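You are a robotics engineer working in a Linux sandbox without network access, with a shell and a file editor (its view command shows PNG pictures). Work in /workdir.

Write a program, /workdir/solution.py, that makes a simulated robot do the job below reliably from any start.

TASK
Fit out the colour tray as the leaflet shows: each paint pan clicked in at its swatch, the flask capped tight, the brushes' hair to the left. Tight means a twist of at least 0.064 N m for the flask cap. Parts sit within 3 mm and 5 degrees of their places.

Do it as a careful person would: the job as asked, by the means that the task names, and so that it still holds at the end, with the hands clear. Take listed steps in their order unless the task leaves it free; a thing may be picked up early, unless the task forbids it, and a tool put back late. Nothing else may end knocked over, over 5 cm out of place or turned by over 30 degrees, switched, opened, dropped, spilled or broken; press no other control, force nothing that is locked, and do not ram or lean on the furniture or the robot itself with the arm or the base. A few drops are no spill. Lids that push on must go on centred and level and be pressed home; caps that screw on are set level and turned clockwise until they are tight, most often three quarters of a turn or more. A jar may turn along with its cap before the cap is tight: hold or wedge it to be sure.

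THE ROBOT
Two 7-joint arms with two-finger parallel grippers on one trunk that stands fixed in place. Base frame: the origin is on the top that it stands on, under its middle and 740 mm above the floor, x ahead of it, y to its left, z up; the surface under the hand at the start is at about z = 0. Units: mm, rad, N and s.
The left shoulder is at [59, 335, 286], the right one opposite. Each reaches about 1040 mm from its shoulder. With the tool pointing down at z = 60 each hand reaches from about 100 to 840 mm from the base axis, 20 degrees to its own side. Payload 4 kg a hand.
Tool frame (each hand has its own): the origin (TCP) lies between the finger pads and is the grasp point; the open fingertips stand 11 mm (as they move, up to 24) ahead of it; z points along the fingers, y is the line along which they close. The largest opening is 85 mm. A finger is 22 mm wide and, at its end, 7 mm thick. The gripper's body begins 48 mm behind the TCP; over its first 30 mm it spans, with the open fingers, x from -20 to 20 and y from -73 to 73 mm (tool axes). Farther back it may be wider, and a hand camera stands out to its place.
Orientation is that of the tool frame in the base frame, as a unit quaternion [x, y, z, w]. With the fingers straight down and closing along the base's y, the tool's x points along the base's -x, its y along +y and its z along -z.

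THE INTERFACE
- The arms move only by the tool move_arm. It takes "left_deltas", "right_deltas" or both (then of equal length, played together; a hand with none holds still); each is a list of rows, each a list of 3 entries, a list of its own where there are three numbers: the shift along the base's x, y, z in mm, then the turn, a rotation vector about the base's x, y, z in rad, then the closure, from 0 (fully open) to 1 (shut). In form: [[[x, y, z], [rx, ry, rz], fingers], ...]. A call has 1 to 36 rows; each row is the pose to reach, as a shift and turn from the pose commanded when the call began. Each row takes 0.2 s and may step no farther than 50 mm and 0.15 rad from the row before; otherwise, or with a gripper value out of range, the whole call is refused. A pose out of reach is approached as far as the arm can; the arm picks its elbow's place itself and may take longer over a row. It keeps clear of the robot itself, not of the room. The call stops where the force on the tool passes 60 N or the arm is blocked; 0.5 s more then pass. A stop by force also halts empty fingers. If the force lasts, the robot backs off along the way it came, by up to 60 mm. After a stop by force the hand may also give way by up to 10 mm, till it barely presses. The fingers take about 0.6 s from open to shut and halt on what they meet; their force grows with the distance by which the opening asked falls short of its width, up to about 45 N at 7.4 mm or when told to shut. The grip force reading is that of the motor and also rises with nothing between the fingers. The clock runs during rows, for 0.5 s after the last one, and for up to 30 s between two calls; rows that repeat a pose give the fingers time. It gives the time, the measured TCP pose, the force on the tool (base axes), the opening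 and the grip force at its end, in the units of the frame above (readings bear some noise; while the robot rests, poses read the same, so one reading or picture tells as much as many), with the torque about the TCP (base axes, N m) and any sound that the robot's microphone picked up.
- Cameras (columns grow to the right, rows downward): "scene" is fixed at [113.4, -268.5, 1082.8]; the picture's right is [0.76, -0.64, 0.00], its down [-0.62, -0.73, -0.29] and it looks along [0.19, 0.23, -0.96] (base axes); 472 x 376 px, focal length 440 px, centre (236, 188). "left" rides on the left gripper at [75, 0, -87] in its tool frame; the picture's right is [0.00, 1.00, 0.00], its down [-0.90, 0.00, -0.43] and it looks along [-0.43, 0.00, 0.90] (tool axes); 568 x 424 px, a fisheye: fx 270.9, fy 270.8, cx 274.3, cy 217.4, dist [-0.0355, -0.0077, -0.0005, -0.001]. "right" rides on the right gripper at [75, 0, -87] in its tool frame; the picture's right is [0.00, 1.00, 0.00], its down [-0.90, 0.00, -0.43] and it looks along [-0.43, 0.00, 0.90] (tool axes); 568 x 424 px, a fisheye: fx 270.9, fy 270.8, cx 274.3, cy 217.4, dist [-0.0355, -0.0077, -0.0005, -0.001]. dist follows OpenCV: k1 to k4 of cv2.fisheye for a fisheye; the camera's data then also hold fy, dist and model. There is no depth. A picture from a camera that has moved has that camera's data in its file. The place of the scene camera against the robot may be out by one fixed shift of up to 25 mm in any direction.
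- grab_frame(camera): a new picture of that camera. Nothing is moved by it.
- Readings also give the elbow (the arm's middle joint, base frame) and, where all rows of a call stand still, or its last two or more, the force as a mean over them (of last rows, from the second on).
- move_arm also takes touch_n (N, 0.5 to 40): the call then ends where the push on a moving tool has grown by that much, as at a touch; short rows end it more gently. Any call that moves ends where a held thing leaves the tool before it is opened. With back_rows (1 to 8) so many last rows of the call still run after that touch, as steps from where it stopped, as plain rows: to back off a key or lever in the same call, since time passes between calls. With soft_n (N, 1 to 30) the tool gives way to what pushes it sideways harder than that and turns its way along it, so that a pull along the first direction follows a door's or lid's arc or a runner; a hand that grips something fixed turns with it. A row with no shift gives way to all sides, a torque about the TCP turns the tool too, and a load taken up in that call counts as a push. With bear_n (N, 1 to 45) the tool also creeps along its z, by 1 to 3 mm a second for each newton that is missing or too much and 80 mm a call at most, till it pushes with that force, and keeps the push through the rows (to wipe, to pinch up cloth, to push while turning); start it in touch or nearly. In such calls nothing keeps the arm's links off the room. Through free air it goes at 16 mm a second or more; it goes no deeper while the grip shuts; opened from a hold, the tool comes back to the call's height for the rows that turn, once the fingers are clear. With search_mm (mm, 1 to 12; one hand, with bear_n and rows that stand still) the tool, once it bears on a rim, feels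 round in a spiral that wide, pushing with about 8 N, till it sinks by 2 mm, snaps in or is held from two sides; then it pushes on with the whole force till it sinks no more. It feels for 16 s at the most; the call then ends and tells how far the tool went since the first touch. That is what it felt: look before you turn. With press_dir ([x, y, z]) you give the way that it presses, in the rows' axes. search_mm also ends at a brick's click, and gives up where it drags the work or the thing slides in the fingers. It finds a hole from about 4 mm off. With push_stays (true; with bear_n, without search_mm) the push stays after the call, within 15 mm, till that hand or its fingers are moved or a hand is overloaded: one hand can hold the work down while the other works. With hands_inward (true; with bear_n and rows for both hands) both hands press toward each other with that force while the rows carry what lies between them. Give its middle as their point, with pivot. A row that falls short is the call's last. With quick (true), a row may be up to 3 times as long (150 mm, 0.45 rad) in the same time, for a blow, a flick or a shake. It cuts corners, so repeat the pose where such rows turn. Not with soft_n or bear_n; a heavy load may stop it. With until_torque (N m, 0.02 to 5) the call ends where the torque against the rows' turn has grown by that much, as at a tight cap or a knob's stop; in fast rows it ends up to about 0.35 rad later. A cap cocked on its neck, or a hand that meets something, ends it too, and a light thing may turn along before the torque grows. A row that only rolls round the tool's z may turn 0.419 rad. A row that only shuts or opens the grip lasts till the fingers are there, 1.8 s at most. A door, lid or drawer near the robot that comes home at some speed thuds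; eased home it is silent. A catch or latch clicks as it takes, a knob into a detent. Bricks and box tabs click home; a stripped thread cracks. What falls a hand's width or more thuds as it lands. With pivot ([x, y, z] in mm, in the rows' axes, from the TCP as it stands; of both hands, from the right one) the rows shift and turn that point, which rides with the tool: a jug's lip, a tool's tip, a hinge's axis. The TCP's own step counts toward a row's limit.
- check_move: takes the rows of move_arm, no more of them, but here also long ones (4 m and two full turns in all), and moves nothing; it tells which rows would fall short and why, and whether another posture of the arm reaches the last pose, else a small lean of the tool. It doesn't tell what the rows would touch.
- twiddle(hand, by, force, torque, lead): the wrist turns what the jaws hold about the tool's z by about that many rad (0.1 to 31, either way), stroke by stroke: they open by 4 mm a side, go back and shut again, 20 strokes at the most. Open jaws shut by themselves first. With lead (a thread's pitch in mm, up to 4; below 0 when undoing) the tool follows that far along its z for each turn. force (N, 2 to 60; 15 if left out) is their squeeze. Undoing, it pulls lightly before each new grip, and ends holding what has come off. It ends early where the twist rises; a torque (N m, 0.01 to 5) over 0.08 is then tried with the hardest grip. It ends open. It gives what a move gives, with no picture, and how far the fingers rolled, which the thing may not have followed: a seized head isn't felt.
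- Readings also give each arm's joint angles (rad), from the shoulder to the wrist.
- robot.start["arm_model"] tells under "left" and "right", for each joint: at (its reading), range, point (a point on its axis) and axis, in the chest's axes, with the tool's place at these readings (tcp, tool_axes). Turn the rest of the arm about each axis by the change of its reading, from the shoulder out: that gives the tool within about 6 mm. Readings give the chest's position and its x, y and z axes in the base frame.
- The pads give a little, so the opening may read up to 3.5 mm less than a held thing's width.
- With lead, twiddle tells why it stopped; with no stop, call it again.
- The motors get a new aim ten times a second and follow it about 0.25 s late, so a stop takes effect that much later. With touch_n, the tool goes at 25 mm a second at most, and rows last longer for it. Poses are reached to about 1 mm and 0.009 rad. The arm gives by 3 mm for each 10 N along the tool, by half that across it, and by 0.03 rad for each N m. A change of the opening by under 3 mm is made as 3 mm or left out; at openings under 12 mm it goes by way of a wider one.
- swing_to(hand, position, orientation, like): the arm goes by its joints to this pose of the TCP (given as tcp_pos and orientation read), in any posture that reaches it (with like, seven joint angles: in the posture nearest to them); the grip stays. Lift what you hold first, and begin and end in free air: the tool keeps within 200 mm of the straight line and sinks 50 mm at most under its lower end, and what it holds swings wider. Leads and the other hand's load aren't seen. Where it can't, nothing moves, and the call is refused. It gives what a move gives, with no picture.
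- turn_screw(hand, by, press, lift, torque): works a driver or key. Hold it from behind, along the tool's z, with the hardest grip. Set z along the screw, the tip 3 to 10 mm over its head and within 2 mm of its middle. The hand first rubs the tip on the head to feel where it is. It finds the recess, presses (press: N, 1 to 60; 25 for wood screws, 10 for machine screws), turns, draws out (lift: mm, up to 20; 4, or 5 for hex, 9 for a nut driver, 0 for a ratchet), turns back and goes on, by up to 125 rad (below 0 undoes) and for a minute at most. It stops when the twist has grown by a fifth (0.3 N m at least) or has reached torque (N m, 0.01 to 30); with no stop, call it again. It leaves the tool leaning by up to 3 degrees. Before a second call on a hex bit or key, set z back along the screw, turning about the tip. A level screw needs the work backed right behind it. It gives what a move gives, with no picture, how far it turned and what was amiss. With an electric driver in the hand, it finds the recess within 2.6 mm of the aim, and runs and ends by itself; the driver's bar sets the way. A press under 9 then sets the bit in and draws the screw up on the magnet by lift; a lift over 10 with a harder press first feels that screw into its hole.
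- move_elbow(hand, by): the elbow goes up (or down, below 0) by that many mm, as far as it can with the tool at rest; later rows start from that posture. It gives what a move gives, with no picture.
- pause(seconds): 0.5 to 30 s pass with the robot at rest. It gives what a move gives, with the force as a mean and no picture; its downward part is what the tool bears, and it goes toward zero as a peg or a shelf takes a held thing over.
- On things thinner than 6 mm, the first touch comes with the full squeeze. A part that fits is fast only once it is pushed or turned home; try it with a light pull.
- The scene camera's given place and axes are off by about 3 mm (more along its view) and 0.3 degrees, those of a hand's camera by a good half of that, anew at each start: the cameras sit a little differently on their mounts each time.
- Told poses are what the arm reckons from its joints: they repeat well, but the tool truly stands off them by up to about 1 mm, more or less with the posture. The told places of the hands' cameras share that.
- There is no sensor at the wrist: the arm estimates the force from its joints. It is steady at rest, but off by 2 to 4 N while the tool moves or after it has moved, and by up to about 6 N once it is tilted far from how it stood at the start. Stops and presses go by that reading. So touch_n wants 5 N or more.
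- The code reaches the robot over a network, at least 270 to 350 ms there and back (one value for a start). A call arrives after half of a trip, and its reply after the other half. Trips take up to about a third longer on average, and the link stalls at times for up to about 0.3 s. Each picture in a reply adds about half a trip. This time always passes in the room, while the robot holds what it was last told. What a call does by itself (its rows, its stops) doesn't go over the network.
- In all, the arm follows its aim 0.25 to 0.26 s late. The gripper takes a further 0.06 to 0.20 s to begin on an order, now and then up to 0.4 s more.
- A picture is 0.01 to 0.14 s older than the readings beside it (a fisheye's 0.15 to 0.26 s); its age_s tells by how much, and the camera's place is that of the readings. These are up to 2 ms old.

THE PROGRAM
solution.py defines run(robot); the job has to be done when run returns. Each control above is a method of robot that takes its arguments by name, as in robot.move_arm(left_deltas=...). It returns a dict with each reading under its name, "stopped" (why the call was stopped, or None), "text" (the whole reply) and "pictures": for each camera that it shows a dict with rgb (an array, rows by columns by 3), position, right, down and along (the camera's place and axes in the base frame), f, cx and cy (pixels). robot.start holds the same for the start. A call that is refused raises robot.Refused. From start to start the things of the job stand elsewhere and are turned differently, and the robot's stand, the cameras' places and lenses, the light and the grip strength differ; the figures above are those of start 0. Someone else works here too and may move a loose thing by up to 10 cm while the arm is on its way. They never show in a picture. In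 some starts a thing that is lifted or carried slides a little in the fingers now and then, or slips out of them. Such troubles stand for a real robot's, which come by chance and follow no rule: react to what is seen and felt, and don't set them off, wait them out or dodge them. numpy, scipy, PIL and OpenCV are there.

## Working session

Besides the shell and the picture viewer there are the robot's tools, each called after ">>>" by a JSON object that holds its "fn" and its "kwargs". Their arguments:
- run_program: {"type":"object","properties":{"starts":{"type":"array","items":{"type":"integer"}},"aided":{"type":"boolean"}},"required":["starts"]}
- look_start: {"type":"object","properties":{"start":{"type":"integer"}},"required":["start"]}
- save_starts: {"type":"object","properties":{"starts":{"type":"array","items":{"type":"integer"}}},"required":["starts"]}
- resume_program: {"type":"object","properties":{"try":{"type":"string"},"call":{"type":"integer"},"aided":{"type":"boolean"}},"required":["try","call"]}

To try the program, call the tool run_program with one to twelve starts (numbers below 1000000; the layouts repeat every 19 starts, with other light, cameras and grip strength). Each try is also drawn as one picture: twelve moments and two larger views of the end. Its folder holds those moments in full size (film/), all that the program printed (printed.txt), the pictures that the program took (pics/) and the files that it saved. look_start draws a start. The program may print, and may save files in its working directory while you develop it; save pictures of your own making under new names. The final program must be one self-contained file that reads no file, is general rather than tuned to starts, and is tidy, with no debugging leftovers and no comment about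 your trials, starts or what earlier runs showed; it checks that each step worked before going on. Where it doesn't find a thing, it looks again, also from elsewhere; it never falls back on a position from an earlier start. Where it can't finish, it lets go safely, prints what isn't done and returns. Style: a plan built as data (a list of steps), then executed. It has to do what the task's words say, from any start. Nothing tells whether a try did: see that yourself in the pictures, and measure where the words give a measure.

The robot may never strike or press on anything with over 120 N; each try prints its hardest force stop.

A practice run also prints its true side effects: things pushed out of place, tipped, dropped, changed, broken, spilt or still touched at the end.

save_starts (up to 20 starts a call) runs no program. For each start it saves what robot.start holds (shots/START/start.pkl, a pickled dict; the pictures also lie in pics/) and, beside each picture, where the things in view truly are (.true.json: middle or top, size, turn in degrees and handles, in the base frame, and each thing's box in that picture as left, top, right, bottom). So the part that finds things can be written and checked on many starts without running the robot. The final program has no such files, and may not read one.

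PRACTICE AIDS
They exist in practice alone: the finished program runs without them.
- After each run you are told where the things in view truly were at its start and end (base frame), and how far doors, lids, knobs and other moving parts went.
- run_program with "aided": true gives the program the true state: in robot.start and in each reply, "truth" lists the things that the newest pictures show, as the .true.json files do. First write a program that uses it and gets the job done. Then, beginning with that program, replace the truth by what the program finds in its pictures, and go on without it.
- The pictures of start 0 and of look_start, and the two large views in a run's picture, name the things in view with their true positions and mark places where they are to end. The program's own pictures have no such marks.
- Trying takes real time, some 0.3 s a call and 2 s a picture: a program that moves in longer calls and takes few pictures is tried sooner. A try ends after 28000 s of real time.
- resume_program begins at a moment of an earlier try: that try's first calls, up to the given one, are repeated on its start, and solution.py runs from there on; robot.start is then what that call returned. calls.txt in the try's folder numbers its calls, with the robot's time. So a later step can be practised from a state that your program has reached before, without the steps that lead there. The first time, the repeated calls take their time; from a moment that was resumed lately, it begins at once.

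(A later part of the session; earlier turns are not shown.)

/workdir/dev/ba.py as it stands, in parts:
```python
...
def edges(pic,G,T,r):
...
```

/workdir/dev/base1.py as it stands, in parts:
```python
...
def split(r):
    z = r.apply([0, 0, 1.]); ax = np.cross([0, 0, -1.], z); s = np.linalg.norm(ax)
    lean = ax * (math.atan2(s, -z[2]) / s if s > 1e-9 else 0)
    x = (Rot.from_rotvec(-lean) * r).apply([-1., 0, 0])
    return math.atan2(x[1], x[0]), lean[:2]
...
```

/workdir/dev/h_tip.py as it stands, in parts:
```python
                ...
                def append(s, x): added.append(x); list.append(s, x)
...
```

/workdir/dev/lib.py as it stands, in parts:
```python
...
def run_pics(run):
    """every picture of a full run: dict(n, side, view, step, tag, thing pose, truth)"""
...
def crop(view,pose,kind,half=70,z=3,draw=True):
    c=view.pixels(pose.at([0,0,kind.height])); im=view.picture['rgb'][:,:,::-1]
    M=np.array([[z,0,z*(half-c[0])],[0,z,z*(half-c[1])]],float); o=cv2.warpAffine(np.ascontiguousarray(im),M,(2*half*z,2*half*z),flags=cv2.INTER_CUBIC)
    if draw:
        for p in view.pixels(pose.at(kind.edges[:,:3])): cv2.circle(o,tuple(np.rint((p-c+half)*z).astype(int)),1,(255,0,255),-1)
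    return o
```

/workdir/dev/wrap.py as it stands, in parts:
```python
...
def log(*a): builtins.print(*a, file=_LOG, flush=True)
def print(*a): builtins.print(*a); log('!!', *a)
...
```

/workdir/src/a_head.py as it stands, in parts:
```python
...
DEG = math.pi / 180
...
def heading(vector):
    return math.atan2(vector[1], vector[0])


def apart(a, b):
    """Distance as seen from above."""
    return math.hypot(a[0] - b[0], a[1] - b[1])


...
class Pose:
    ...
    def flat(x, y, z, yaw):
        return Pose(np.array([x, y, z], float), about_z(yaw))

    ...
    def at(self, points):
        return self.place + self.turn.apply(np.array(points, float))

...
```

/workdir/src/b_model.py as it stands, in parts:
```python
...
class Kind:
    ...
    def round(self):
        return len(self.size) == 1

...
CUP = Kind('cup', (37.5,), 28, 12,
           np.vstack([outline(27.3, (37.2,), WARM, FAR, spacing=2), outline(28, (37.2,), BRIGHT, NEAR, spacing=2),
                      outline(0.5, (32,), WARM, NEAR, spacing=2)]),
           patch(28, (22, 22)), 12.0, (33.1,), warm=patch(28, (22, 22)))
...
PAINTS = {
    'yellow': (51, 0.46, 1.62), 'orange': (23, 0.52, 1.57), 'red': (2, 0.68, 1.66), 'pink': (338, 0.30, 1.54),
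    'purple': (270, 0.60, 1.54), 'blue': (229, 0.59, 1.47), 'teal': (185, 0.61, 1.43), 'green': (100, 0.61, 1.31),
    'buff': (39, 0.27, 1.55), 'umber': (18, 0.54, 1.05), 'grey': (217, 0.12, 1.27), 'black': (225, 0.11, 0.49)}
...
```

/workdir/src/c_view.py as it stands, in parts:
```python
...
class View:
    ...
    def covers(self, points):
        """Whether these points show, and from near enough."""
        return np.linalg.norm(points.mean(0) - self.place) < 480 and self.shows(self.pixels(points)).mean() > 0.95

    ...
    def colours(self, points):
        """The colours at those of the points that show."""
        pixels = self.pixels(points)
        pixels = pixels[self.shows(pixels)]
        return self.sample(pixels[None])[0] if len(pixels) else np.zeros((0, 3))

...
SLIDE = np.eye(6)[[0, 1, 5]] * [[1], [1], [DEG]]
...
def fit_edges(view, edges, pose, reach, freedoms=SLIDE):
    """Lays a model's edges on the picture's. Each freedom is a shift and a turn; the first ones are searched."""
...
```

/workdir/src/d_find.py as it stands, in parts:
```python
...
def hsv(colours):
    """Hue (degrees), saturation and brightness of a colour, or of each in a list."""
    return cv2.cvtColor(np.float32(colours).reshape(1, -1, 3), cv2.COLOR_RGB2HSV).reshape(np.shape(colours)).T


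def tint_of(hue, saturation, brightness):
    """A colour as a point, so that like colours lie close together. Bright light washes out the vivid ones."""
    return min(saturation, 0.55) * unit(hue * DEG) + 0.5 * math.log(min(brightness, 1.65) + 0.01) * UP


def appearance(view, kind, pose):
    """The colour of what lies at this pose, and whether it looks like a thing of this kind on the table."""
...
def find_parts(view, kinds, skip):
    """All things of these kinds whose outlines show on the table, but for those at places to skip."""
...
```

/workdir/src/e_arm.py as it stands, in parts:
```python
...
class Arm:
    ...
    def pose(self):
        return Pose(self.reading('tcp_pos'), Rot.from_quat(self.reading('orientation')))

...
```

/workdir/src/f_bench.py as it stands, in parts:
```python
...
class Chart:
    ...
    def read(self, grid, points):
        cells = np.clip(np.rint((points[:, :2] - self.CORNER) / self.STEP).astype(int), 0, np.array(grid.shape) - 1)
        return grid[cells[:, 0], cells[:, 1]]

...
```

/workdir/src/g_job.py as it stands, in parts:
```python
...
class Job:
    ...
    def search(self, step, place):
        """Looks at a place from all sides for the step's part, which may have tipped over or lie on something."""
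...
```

```bash
cd /workdir; python dev/sum.py 031_start2025 031_start2028 031_start2022 031_start2021 031_start2032 | sed 's/STOP#[0-9]* the held thing left the tool[^!]*//g' | cut -c1-1500; for r in 2025 2028; do awk '/== yellow pan/{f=1} /== orange/{f=0} f' runs/031_start$r/log.txt | grep "take\|sight\|fallen\|!!\|things\|left the\|seat\|pic" | cut -c1-260 | awk '/pic/{printf "%s ",$1; next} {print}'; done
```

```text
031_start2025 ['[]'] survey 51s | yellow 150s l !#46 it slipped out of the fingers! look F l>0 look F l>-32 !#92 from near, this is another one! look F l | orange 23s r 1.4 | red 17s r 1.2 | pink 15s r 0.9 | purple 24s l S 4.4 | blue 467s l !#182 it slipped out of the fingers! look F l>-38 !#204 from near, this is another one! look F l>-32 !#231 from near, this is another one! look F- look F- look F- look F- look F- look F look F- look F- look look look look look look look look look look look look look look look look look look look look look look look look look look | teal 17s r 2.1 | green 105s l !#484 it slipped out of the fingers! look F l>0 look F l 1.7 | buff 267s l>-32 !#548 it slipped out of the fingers! look F l>-38 look F- l>-32 !#606 from near, this is another one! look F l>-38 l>36 look F- l S | umber 19s l 1.5 | grey 25s r S 3.8 | black 21s r S 5.1 | eraser 34s l S 0.4 | mixing tile 39s r slid#760[ 2.2  0.6 28.2] S -0.3 | back cup 16s r -0.0 | front cup 17s r -0.3 | flask 24s l 0.0 | flask cap 92s r slid#807[-2.6  0.2 26.4] S T0.150 0.2 | red brush 19s r -0.8 | blue brush 18s r -0.9 | blue 28s r 1.0 !#850 yellow pan (it lies in its well, but no click was heard)! #850 heard) !#850 buff pan (it lies in its well, but no click was heard)! #850 heard) | cpu 263
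031_start2028 ['[]'] survey 53s | yellow 254s l !#47 it slipped out of the fingers! look F l>36 !#74 from near, this is another one! look F- look F- look F- look F- look F- look F- l S | orange 56s l>-30 l S 4.5 | red 16s l 1.1 | pink 16s l 1.0 | purple 18s l 1.1 | blue 16s l -0.3 | teal 15s l -0.1 | green 442s l !#282 it slipped out of the fingers! look F l>0 look F l>36 !#332 from near, this is another one! look F- look F- look F- look F- look F- look F- look F- look F- look look look look look look look look look look look look look look look look look look look look look look look look look look | buff 286s r>-32 look F l>-32 !#590 from near, this is another one! look F l>-38 l>-32 look F l>-32 l>-32 look F- l S | umber 60s l !#733 it is not where it was seen! look F l 0.3 | grey 29s r 1.4 | black 61s r !#788 the fingers did not close on it! look F r S 1.6 | eraser 15s r -0.1 | mixing tile 36s r S -0.7 | back cup 15s r -0.2 | front cup 16s r 0.1 | flask 23s l -0.1 | flask cap 74s l T0.360 3.5 | red brush 17s l -1.3 | blue brush 16s l -0.4 | green 30s l S 4.1 !#919 yellow pan (it lies in its well, but no click was heard)! #919 heard) !#919 buff pan (it lies in its well, but no click was heard)! #919 heard) | cpu 282
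031_start2022 ['[]'] survey 53s | yellow 26s l -0.1 | orange 35s l>-36 l -0.0 | red 17s l S 4.2 | pink 23s r 0.7 | purple 25s l S 4.2 | blue 21s l S 4.5 | teal 35s l>-16 l S 4.1 | green 19s l S 4.1 | buff 23s r 1.2 | umber 28s l S 4.0 | grey 36s l>-8 l S 5.0 | black 19s l 0.5 | eraser 32s l S -0.2 | mixing tile 121s r FAIL#228:10.1 FAIL#233:9.8 S S FAIL#240:5.0 !#243 it could not be seated! r S 0.2 | back cup 16s r 0.1 | front cup 34s r>-16 r 0.1 | flask 24s l -0.2 | flask cap 87s l>-16 l T0.240 2.9 | red brush 17s l -0.4 | blue brush 22s l -1.0 | cpu 47
031_start2021 ['grey pa 242,232 q54/1?', "['front cup']"] survey 57s | yellow 33s l S 4.7 | orange 43s l>-23 l S 4.7 | red 24s l S 5.0 | pink 24s l S 4.8 | purple 29s l S 5.1 | blue 23s r 1.0 | teal 20s r S 3.9 | green 28s l S 4.6 | buff 26s l S 4.7 | umber 23s l S 4.8 | grey 35s look look look r 0.8 | black 52s r !#194 it is not where it was seen! look F r 1.1 | eraser 18s r 0.2 | mixing tile 33s r slid#245[ 2.1  0.2 28.2] S -0.7 | back cup 18s r -0.3 | front cup 143s look look look look look look look look look look look look look look look look look look look look look look look look look look | flask 18s l 0.4 | flask cap 87s l>-23 l T0.280 3.6 | red brush 18s l -0.6 | blue brush 22s l slid#407[ 5.6 -0.  23.8] S -0.7 | front cup 136s look look look look look look look look look look look look look look look look look look look look look look look look look look !#505 front cup (it was not found)! | cpu 79
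031_start2032 ['[]'] survey 52s | yellow 26s l 1.1 | orange 24s r 1.3 | red 16s r 1.2 | pink 19s r 1.2 | purple 23s l 1.2 | blue 17s l 1.3 | teal 33s l>-16 l 1.2 | green 15s l 0.2 | buff 17s l 1.4 | umber 17s l 0.1 | grey 19s l 1.3 | black 54s l !#172 from near, this is another one! look F l 1.2 | eraser 28s r 0.3 | mixing tile 19s r 0.1 | back cup 24s l -0.1 | front cup 18s l -0.1 | flask 42s r>-23 r 0.1 | flask cap 83s r>-16 r T0.220 2.9 | red brush 16s r -0.8 | blue brush 22s r -0.5 | cpu 46
   take [372.8 167.    0. ] 78.2 (19, 30) q0.88 7 left w 30 lean 0 direct
#42    sight ('[373.6 167.8   0. ] 77.7', 'share 1.00', array([34., 43., 25.]))
#46 74.6 l 14  [224.1  53.3  69.4] [-151.3    0.2] w 21.1 F [ 1.2 -2.7 -0.7] Mz 0.03 stopped in row 10 (left hand): the held thing left the tool  q [ 54  26  -5 127   6  25 -94]
!! yellow pan: it slipped out of the fingers
#50 #54 #58 #61 #65    things orange  104,140 q98/8; red pan 465,122 q98/6; pink pa 235,190 q110/10; purple  568,188 q81/3; blue pa 228,121 q100/9; teal pa 287,205 q112/10; green p 484,206 q83/4; buff pa 311,144 q105/12; umber p 372,212 q86/6; grey pa 150,184 q93/8; black p 476,2
   fallen 5 views at [255.9  77.7  38.8] ('[261.9  68.4  16. ] 12.0', (11, 30), 19, '0.67', 'tilt 0')
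   take [261.9  68.4  16. ] 12.0 (17, 36) q0.91R 4 left w 36 lean 0 staged
#76 #79 #83 #86 #89    things orange  104,140 q98/9; red pan 465,122 q105/11; pink pa 235,190 q110/15; purple  568,188 q88/4; blue pa 228,121 q100/13; teal pa 287,205 q114/15; green p 484,206 q90/6; buff pa 311,144 q107/17; umber p 372,212 q95/11; grey pa 150,184 q94/9; black p 4
   fallen 5 views at [380. 140.   0.] ('[379.2 139.2   0.1] 24.0', (11, 30), 19, '0.81', 'tilt 0')
   take [378.1 140.2   0. ] 29.2 (11, 30) q1.12 5 left w 30 lean -32 staged
#93    sight ('[377.7 139.7   0. ] 29.7', 'share 1.00', array([ 4.,  3., 25.]))
!! yellow pan: from near, this is another one
#99 #102 #105 #108 #111    things yellow  311,144 q107/22; orange  104,140 q98/10; red pan 465,122 q107/16; pink pa 235,190 q111/20; purple  568,188 q90/5; blue pa 228,121 q100/16; teal pa 287,205 q115/20; green p 484,206 q95/10; buff pa 377,139 q114/7; umber p 372,212 q103/16; grey 
   fallen 5 views at [378.1 140.2   0. ] ('[312.7 144.5   0.1] 84.7', (19, 30), 11, '0.82', 'tilt 0')
   take [311.8 144.4   0. ] 86.0 (19, 30) q1.08 22 left w 30 lean 0 direct
#114    sight ('[312.5 144.5   0. ] 87.3', 'share 0.94', array([31., 24., 25.]))
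#119    take [401.7 169.5   0. ] 93.7 (19, 30) q0.92 6 left w 30 lean 0 direct
#43    sight ('[401.6 169.2   0. ] 89.7', 'share 1.00', array([34., 43., 25.]))
#47 73.9 l 7  [403.6  64.7  69.1] [89.4 -0.1] w 21.6 F [-0.5 -0.3  0.6] Mz 0.09 stopped in row 6 (left hand): the held thing left the tool  q [ 35  35  -2 107   2  37  50]
!! yellow pan: it slipped out of the fingers
#51 #54 #57 #63 #68    things orange  149,225 q103/8; red pan 509,84 q112/9; pink pa 340,165 q107/12; purple  546,302 q92/3; blue pa 158,52 q100/7; teal pa 279,163 q101/11; green p 459,176 q106/9; buff pa 451,138 q92/5; umber p 360,217 q105/10; grey pa 144,126 q94/7; black p 371,
   fallen 5 views at [402.9 104.7  30.4] ('[427.6 110.7   1. ] 63.5', (19, 30), 11, '0.94', 'tilt 0')
   take [428.4 110.2   0. ] 62.0 (19, 30) q1.12 5 left w 30 lean 36 staged
#75    sight ('[428.2 111.4   0. ] 63.4', 'share 0.95', array([-6., -1., 25.]))
!! yellow pan: from near, this is another one
#80 #83 #86 #90 #93    things orange  149,225 q104/11; red pan 509,84 q116/14; pink pa 340,165 q109/17; purple  546,302 q96/5; blue pa 158,52 q100/7; teal pa 279,163 q104/15; green p 459,176 q108/14; buff pa 451,138 q98/10; umber p 360,217 q106/15; grey pa 428,111 q113/7; black p
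   fallen 5 views at [428.4 110.2   0. ] None
#96 #99 #102 #106 #109    things orange  149,225 q104/14; red pan 509,84 q117/19; pink pa 340,165 q110/22; purple  546,302 q98/7; blue pa 158,52 q100/7; teal pa 279,163 q105/20; green p 459,176 q109/19; buff pa 451,138 q99/15; umber p 360,217 q109/20; grey pa 428,111 q116/12; black 
   fallen 5 views at [428.4 110.2   0. ] None
#112 #115 #118 #122 #125    things orange  149,225 q104/14; red pan 509,84 q117/24; pink pa 340,165 q110/26; purple  546,302 q100/12; blue pa 158,52 q101/9; teal pa 279,163 q104/24; green p 459,176 q109/24; buff pa 451,138 q99/20; umber p 360,217 q108/22; grey pa 428,111 q116/17; blac
   fallen 5 views at [598.4 110.2   0. ] None
#128 #131 #135 #140 #143    things orange  149,225 q105/16; red pan 509,84 q118/27; pink pa 340,165 q110/31; purple  546,302 q103/17; blue pa 158,52 q101/10; teal pa 279,163 q104/28; green p 459,176 q110/29; buff pa 451,138 q99/25; umber p 360,217 q109/25; grey pa 428,111 q117/21; bla
   fallen 5 views at [513.4 257.5   0. ] None
#146 #149 #152 #157 #160    things orange  149,225 q106/20; red pan 509,84 q118/29; pink pa 340,165 q110/36; purple  546,302 q104/21; blue pa 158,52 q101/11; teal pa 279,163 q104/31; green p 459,176 q110/33; buff pa 451,138 q98/28; umber p 360,217 q110/30; grey pa 428,111 q117/23; bla
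   fallen 5 views at [343.4 257.5   0. ] None
#163 #168 #173 #176 #179    things yellow  451,138 q98/31; orange  149,225 q113/25; red pan 509,84 q118/33; pink pa 340,165 q111/41; purple  546,302 q104/21; blue pa 158,52 q102/14; teal pa 279,163 q105/36; green p 459,176 q110/36; buff pa 428,111 q117/27; umber p 360,217 q110/35; gre
   fallen 5 views at [258.4 110.2   0. ] None
   take [451.  138.8   0. ] 79.1 (19, 30) q0.99 31 left w 30 lean 0 direct
#183    sight ('[452.2 140.3   0. ] 79.6', 'share 0.99', array([30., 21., 25.]))
#188 
```

```bash
cd /workdir && python - <<'E'
import glob,re,numpy as np
exec(open('dev/lib.py').read())
for name,c in PAINTS.items():
    out=[]
    for d in sorted(glob.glob('/workdir/runs/0[23]*')):
        try: L=open(d+'/log.txt').read().split('\n')
        except: continue
        on=False
        for l in L:
            if l.startswith('== '): on=l.startswith('== '+name+' pan')
            m=re.search(r"sight .*share ([\d.]+)', array\(\[(.*)\]",l)
            if on and m: out.append(np.array(eval(m[2])))
    out=np.array([o for o in out if not (np.hypot(*o[:2])<9 and o[2]>17)]); md=np.median(out,0)
    print(name,len(out),'palette',100*tint_of(*c),'close',md,'hue %.0f sat %.2f'%(heading(md)/DEG%360,np.hypot(*md[:2])/100),'worst',[tuple(map(int,o)) for o in sorted(out,key=lambda o:-np.linalg.norm(o-md))[:3]])
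E
cat > dev/t46.py <<'E'
exec(open('dev/lib.py').read())
P=run_pics('031_start2021'); ims=[]; pose=Pose.flat(548,-466,0,0)
for p in P:
    v=p['view']
    if v.covers(pose.at(CUP.edges[:,:3])) and len(ims)<10:
        f=fit_edges(v,CUP.edges,pose,np.array([4,4.]),SLIDE[:2]); fp=[o for o in find_parts(v,[CUP],lambda p:False) if apart(o.pose.place,pose.place)<20]
        print(p['n'],int(np.linalg.norm(v.place-pose.place)),'%.2f'%f.share,appearance(v,CUP,f.pose),[(round(o.score,2),round(o.share,2)) for o in fp]); ims.append(crop(v,f.pose,CUP,50,3,False))
while len(ims)%5: ims.append(ims[0]*0)
cv2.imwrite('v/a.png',np.vstack([np.hstack(ims[k:k+5]) for k in range(0,len(ims),5)]))
E
timeout 500 python dev/t46.py
```

```text
yellow 29 palette [28.95 35.75 24.43] close [34. 43. 25.] hue 52 sat 0.55 worst [(30, 21, 25), (31, 24, 25), (32, 45, 25)]
orange 50 palette [47.87 20.32 22.87] close [49. 24. 25.] hue 26 sat 0.55 worst [(-54, -12, 25), (48, 18, 21), (46, 30, 25)]
red 27 palette [54.97  1.92 25.34] close [55.  2. 25.] hue 2 sat 0.55 worst [(55, 0, 24), (55, 0, 25), (55, 2, 23)]
pink 26 palette [ 27.82 -11.24  21.91] close [ 38. -18.  25.] hue 335 sat 0.42 worst [(25, -21, 25), (43, -18, 25), (37, -14, 24)]
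purple 29 palette [ -0.   -55.    21.91] close [  1. -55.  21.] hue 271 sat 0.55 worst [(4, -55, 3), (2, -55, 4), (4, -55, 7)]
blue 31 palette [-36.08 -41.51  19.6 ] close [-39. -38.  25.] hue 224 sat 0.54 worst [(-40, -38, 11), (-40, -38, 12), (-40, -38, 14)]
teal 33 palette [-54.79  -4.79  18.23] close [-55.  -5.  21.] hue 185 sat 0.55 worst [(-55, -5, 8), (-55, -5, 10), (-55, -5, 10)]
green 28 palette [-9.55 54.16 13.88] close [-9.  54.   6.5] hue 99 sat 0.55 worst [(-10, 54, 25), (-9, 54, -3), (-10, 54, 15)]
buff 31 palette [20.98 16.99 22.23] close [29. 21. 25.] hue 36 sat 0.36 worst [(34, 44, 25), (35, 43, 25), (15, 14, 24)]
umber 26 palette [51.36 16.69  2.91] close [52.  19.  -4.5] hue 20 sat 0.55 worst [(53, 16, 8), (51, 15, 7), (51, 21, -15)]
grey 38 palette [-9.58 -7.22 12.34] close [-11.   -8.5   6.5] hue 218 sat 0.14 worst [(-27, -17, 14), (-14, -10, -9), (-9, -7, -7)]
black 28 palette [ -7.78  -7.78 -34.66] close [-24. -17. -50.] hue 215 sat 0.29 worst [(-42, -25, -61), (-8, -12, -65), (-26, -23, -69)]
10 452 0.56 (array([0.43, 0.34, 0.23]), np.False_) []
22 417 0.46 (array([0.4 , 0.37, 0.25]), np.False_) []
280 350 0.55 (array([0.42, 0.36, 0.25]), np.True_) [(np.float64(0.89), np.float64(0.55))]
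283 417 0.44 (array([0.41, 0.36, 0.25]), np.False_) []
286 450 0.56 (array([0.44, 0.33, 0.18]), np.False_) []
289 432 0.14 (array([0.43, 0.34, 0.12]), np.False_) []
477 348 0.59 (array([0.41, 0.37, 0.25]), np.True_) [(np.float64(0.91), np.float64(0.55))]
490 451 0.65 (array([0.43, 0.34, 0.18]), np.False_) []
501 417 0.54 (array([0.4 , 0.37, 0.25]), np.False_) []
```

View /workdir/v/a.png

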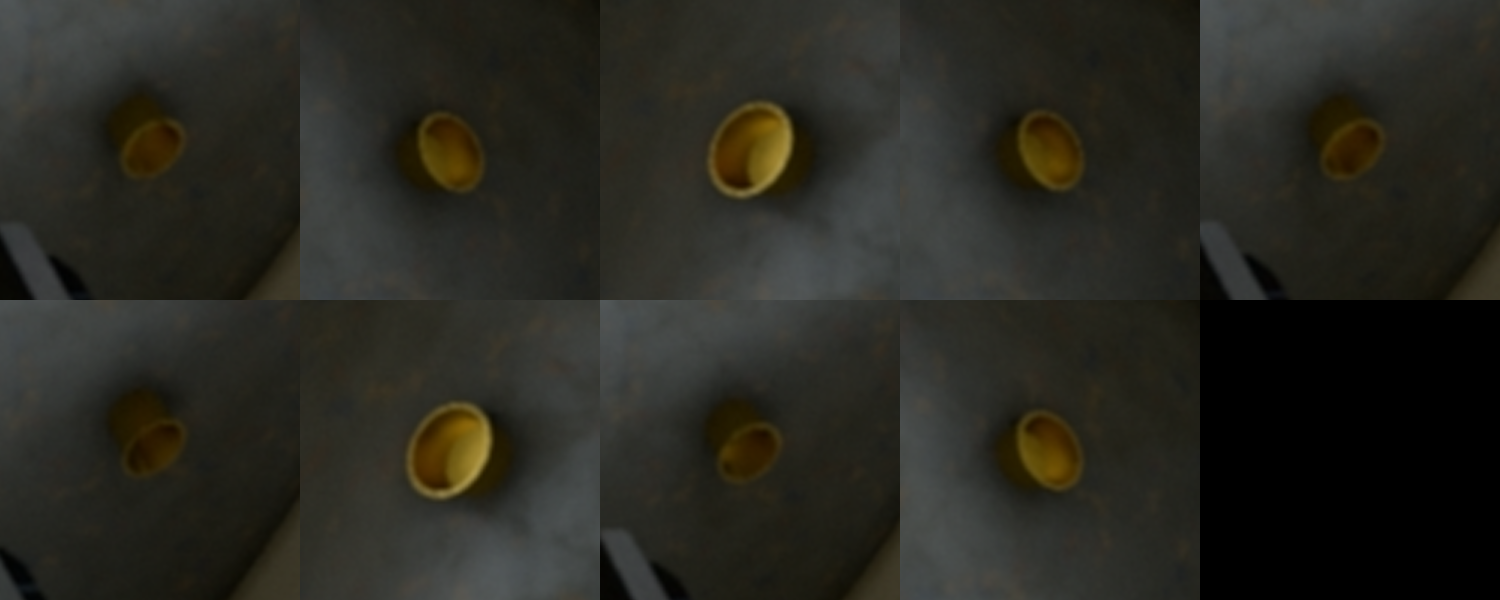

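```bash
cd /workdir && cat > dev/t46.py <<'E'
exec(open('dev/lib.py').read())
for run in ('031_start2021','026_start1033'):
  P=run_pics(run); pose=Pose.flat(548,-466,0,0); k=0
  for p in P:
    v=p['view']
    if v.covers(pose.at(CUP.edges[:,:3])) and k<7:
        k+=1; f=fit_edges(v,CUP.edges,pose,np.array([4,4.]),SLIDE[:2])
        around=v.colours(f.pose.at(CUP.halo)); table=np.median(around,0)
        print(p['n'],int(np.linalg.norm(v.place-pose.place)),'%.2f'%f.share,appearance(v,CUP,f.pose)[1],table,v.grey,hsv(table/v.grey),'even %.2f'%np.mean(np.linalg.norm(around - table, axis=1) < 0.25 * np.linalg.norm(table)))
E
timeout 500 python dev/t46.py; ls dev
```

```text
10 452 0.56 False [33.63 32.54 24.65] [86.72 92.31 93.25] [42.86  0.32  0.39] even 0.77
22 417 0.46 False [32.45 31.98 25.52] [87.11 91.42 90.36] [44.87  0.24  0.37] even 0.86
280 350 0.55 True [43.89 44.08 36.75] [76.61 80.32 78.47] [46.17  0.18  0.57] even 0.76
283 417 0.44 False [32.89 32.24 25.6 ] [89.56 93.66 92.74] [44.8   0.25  0.37] even 0.86
286 450 0.56 False [33.71 32.03 23.66] [86.23 91.85 92.58] [41.27  0.35  0.39] even 0.76
289 432 0.14 False [33.34 30.97 22.68] [82.62 88.81 90.06] [38.35  0.38  0.4 ] even 0.76
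477 348 0.59 True [46.91 47.04 39.63] [81.95 86.03 84.08] [44.77  0.18  0.57] even 0.73
10 450 0.96 False [55.2  50.61 38.1 ] [105.97 109.39 106.46] [38.57  0.31  0.52] even 0.76
22 416 0.83 False [61.99 57.69 43.78] [115.87 116.8  109.84] [41.91  0.25  0.54] even 0.86
423 423 0.52 False [34.24 30.86 19.45] [109.08 109.8  103.74] [44.42  0.4   0.31] even 0.65
439 349 0.82 True [68.13 64.59 52.21] [94.23 96.31 89.63] [37.64  0.19  0.72] even 0.84
442 416 0.83 False [61.37 57.03 43.15] [115.72 116.58 110.6 ] [42.39  0.26  0.53] even 0.84
445 451 0.95 False [54.07 50.18 36.63] [106.48 109.3  105.85] [41.95  0.32  0.51] even 0.76
451 175 0.71 False [22.98 22.87 14.93] [97.59 95.41 85.15] [63.94  0.27  0.24] even 0.19
ba.py
base0.py
base1.py
build.sh
e1.py
e2.py
e3.py
e4.py
e5.py
e6.py
ev.sh
h_drop.py
h_roll.py
h_slip.py
h_tip.py
lib.py
m1.py
m5.py
m6.py
m7.py
m8.py
m9.py
meas.py
meas2.py
meas3.py
pics.py
quiet.py
showlog.py
sl.sh
sub.py
sum.py
t1.py
t10.py
t11.py
t12.py
t13.py
t14.py
t15.py
t16.py
t17.py
t18.py
t19.py
t2.py
t20.py
t21.py
t22.py
t23.py
t24.py
t25.py
t26.py
t27.py
t28.py
t3.py
t30.py
t31.py
t32.py
t33.py
t34.py
t35.py
t36.py
t4.py
t40.py
t41.py
t42.py
t43.py
t44.py
t45.py
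t46.py
t5.py
t6.py
t7.py
t8.py
t9.py
wrap.py
x7.py
x8.py
```

```bash
cd /workdir; ls; ls src dev; wc -l src/*
```

```text
ba009.pkl
dev
pics
runs
shots
solution.py
src
start0
tools.py
v
dev:
ba.py
base0.py
base1.py
build.sh
e1.py
e2.py
e3.py
e4.py
e5.py
e6.py
ev.sh
h_drop.py
h_roll.py
h_slip.py
h_tip.py
lib.py
m1.py
m5.py
m6.py
m7.py
m8.py
m9.py
meas.py
meas2.py
meas3.py
pics.py
quiet.py
showlog.py
sl.sh
sub.py
sum.py
t1.py
t10.py
t11.py
t12.py
t13.py
t14.py
t15.py
t16.py
t17.py
t18.py
t19.py
t2.py
t20.py
t21.py
t22.py
t23.py
t24.py
t25.py
t26.py
t27.py
t28.py
t3.py
t30.py
t31.py
t32.py
t33.py
t34.py
t35.py
t36.py
t4.py
t40.py
t41.py
t42.py
t43.py
t44.py
t45.py
t46.py
t5.py
t6.py
t7.py
t8.py
t9.py
wrap.py
x7.py
x8.py

src:
a_head.py
b_model.py
c_view.py
d_find.py
e_arm.py
f_bench.py
g_job.py
   71 src/a_head.py
  156 src/b_model.py
  125 src/c_view.py
  262 src/d_find.py
  239 src/e_arm.py
  280 src/f_bench.py
  594 src/g_job.py
 1727 total
```

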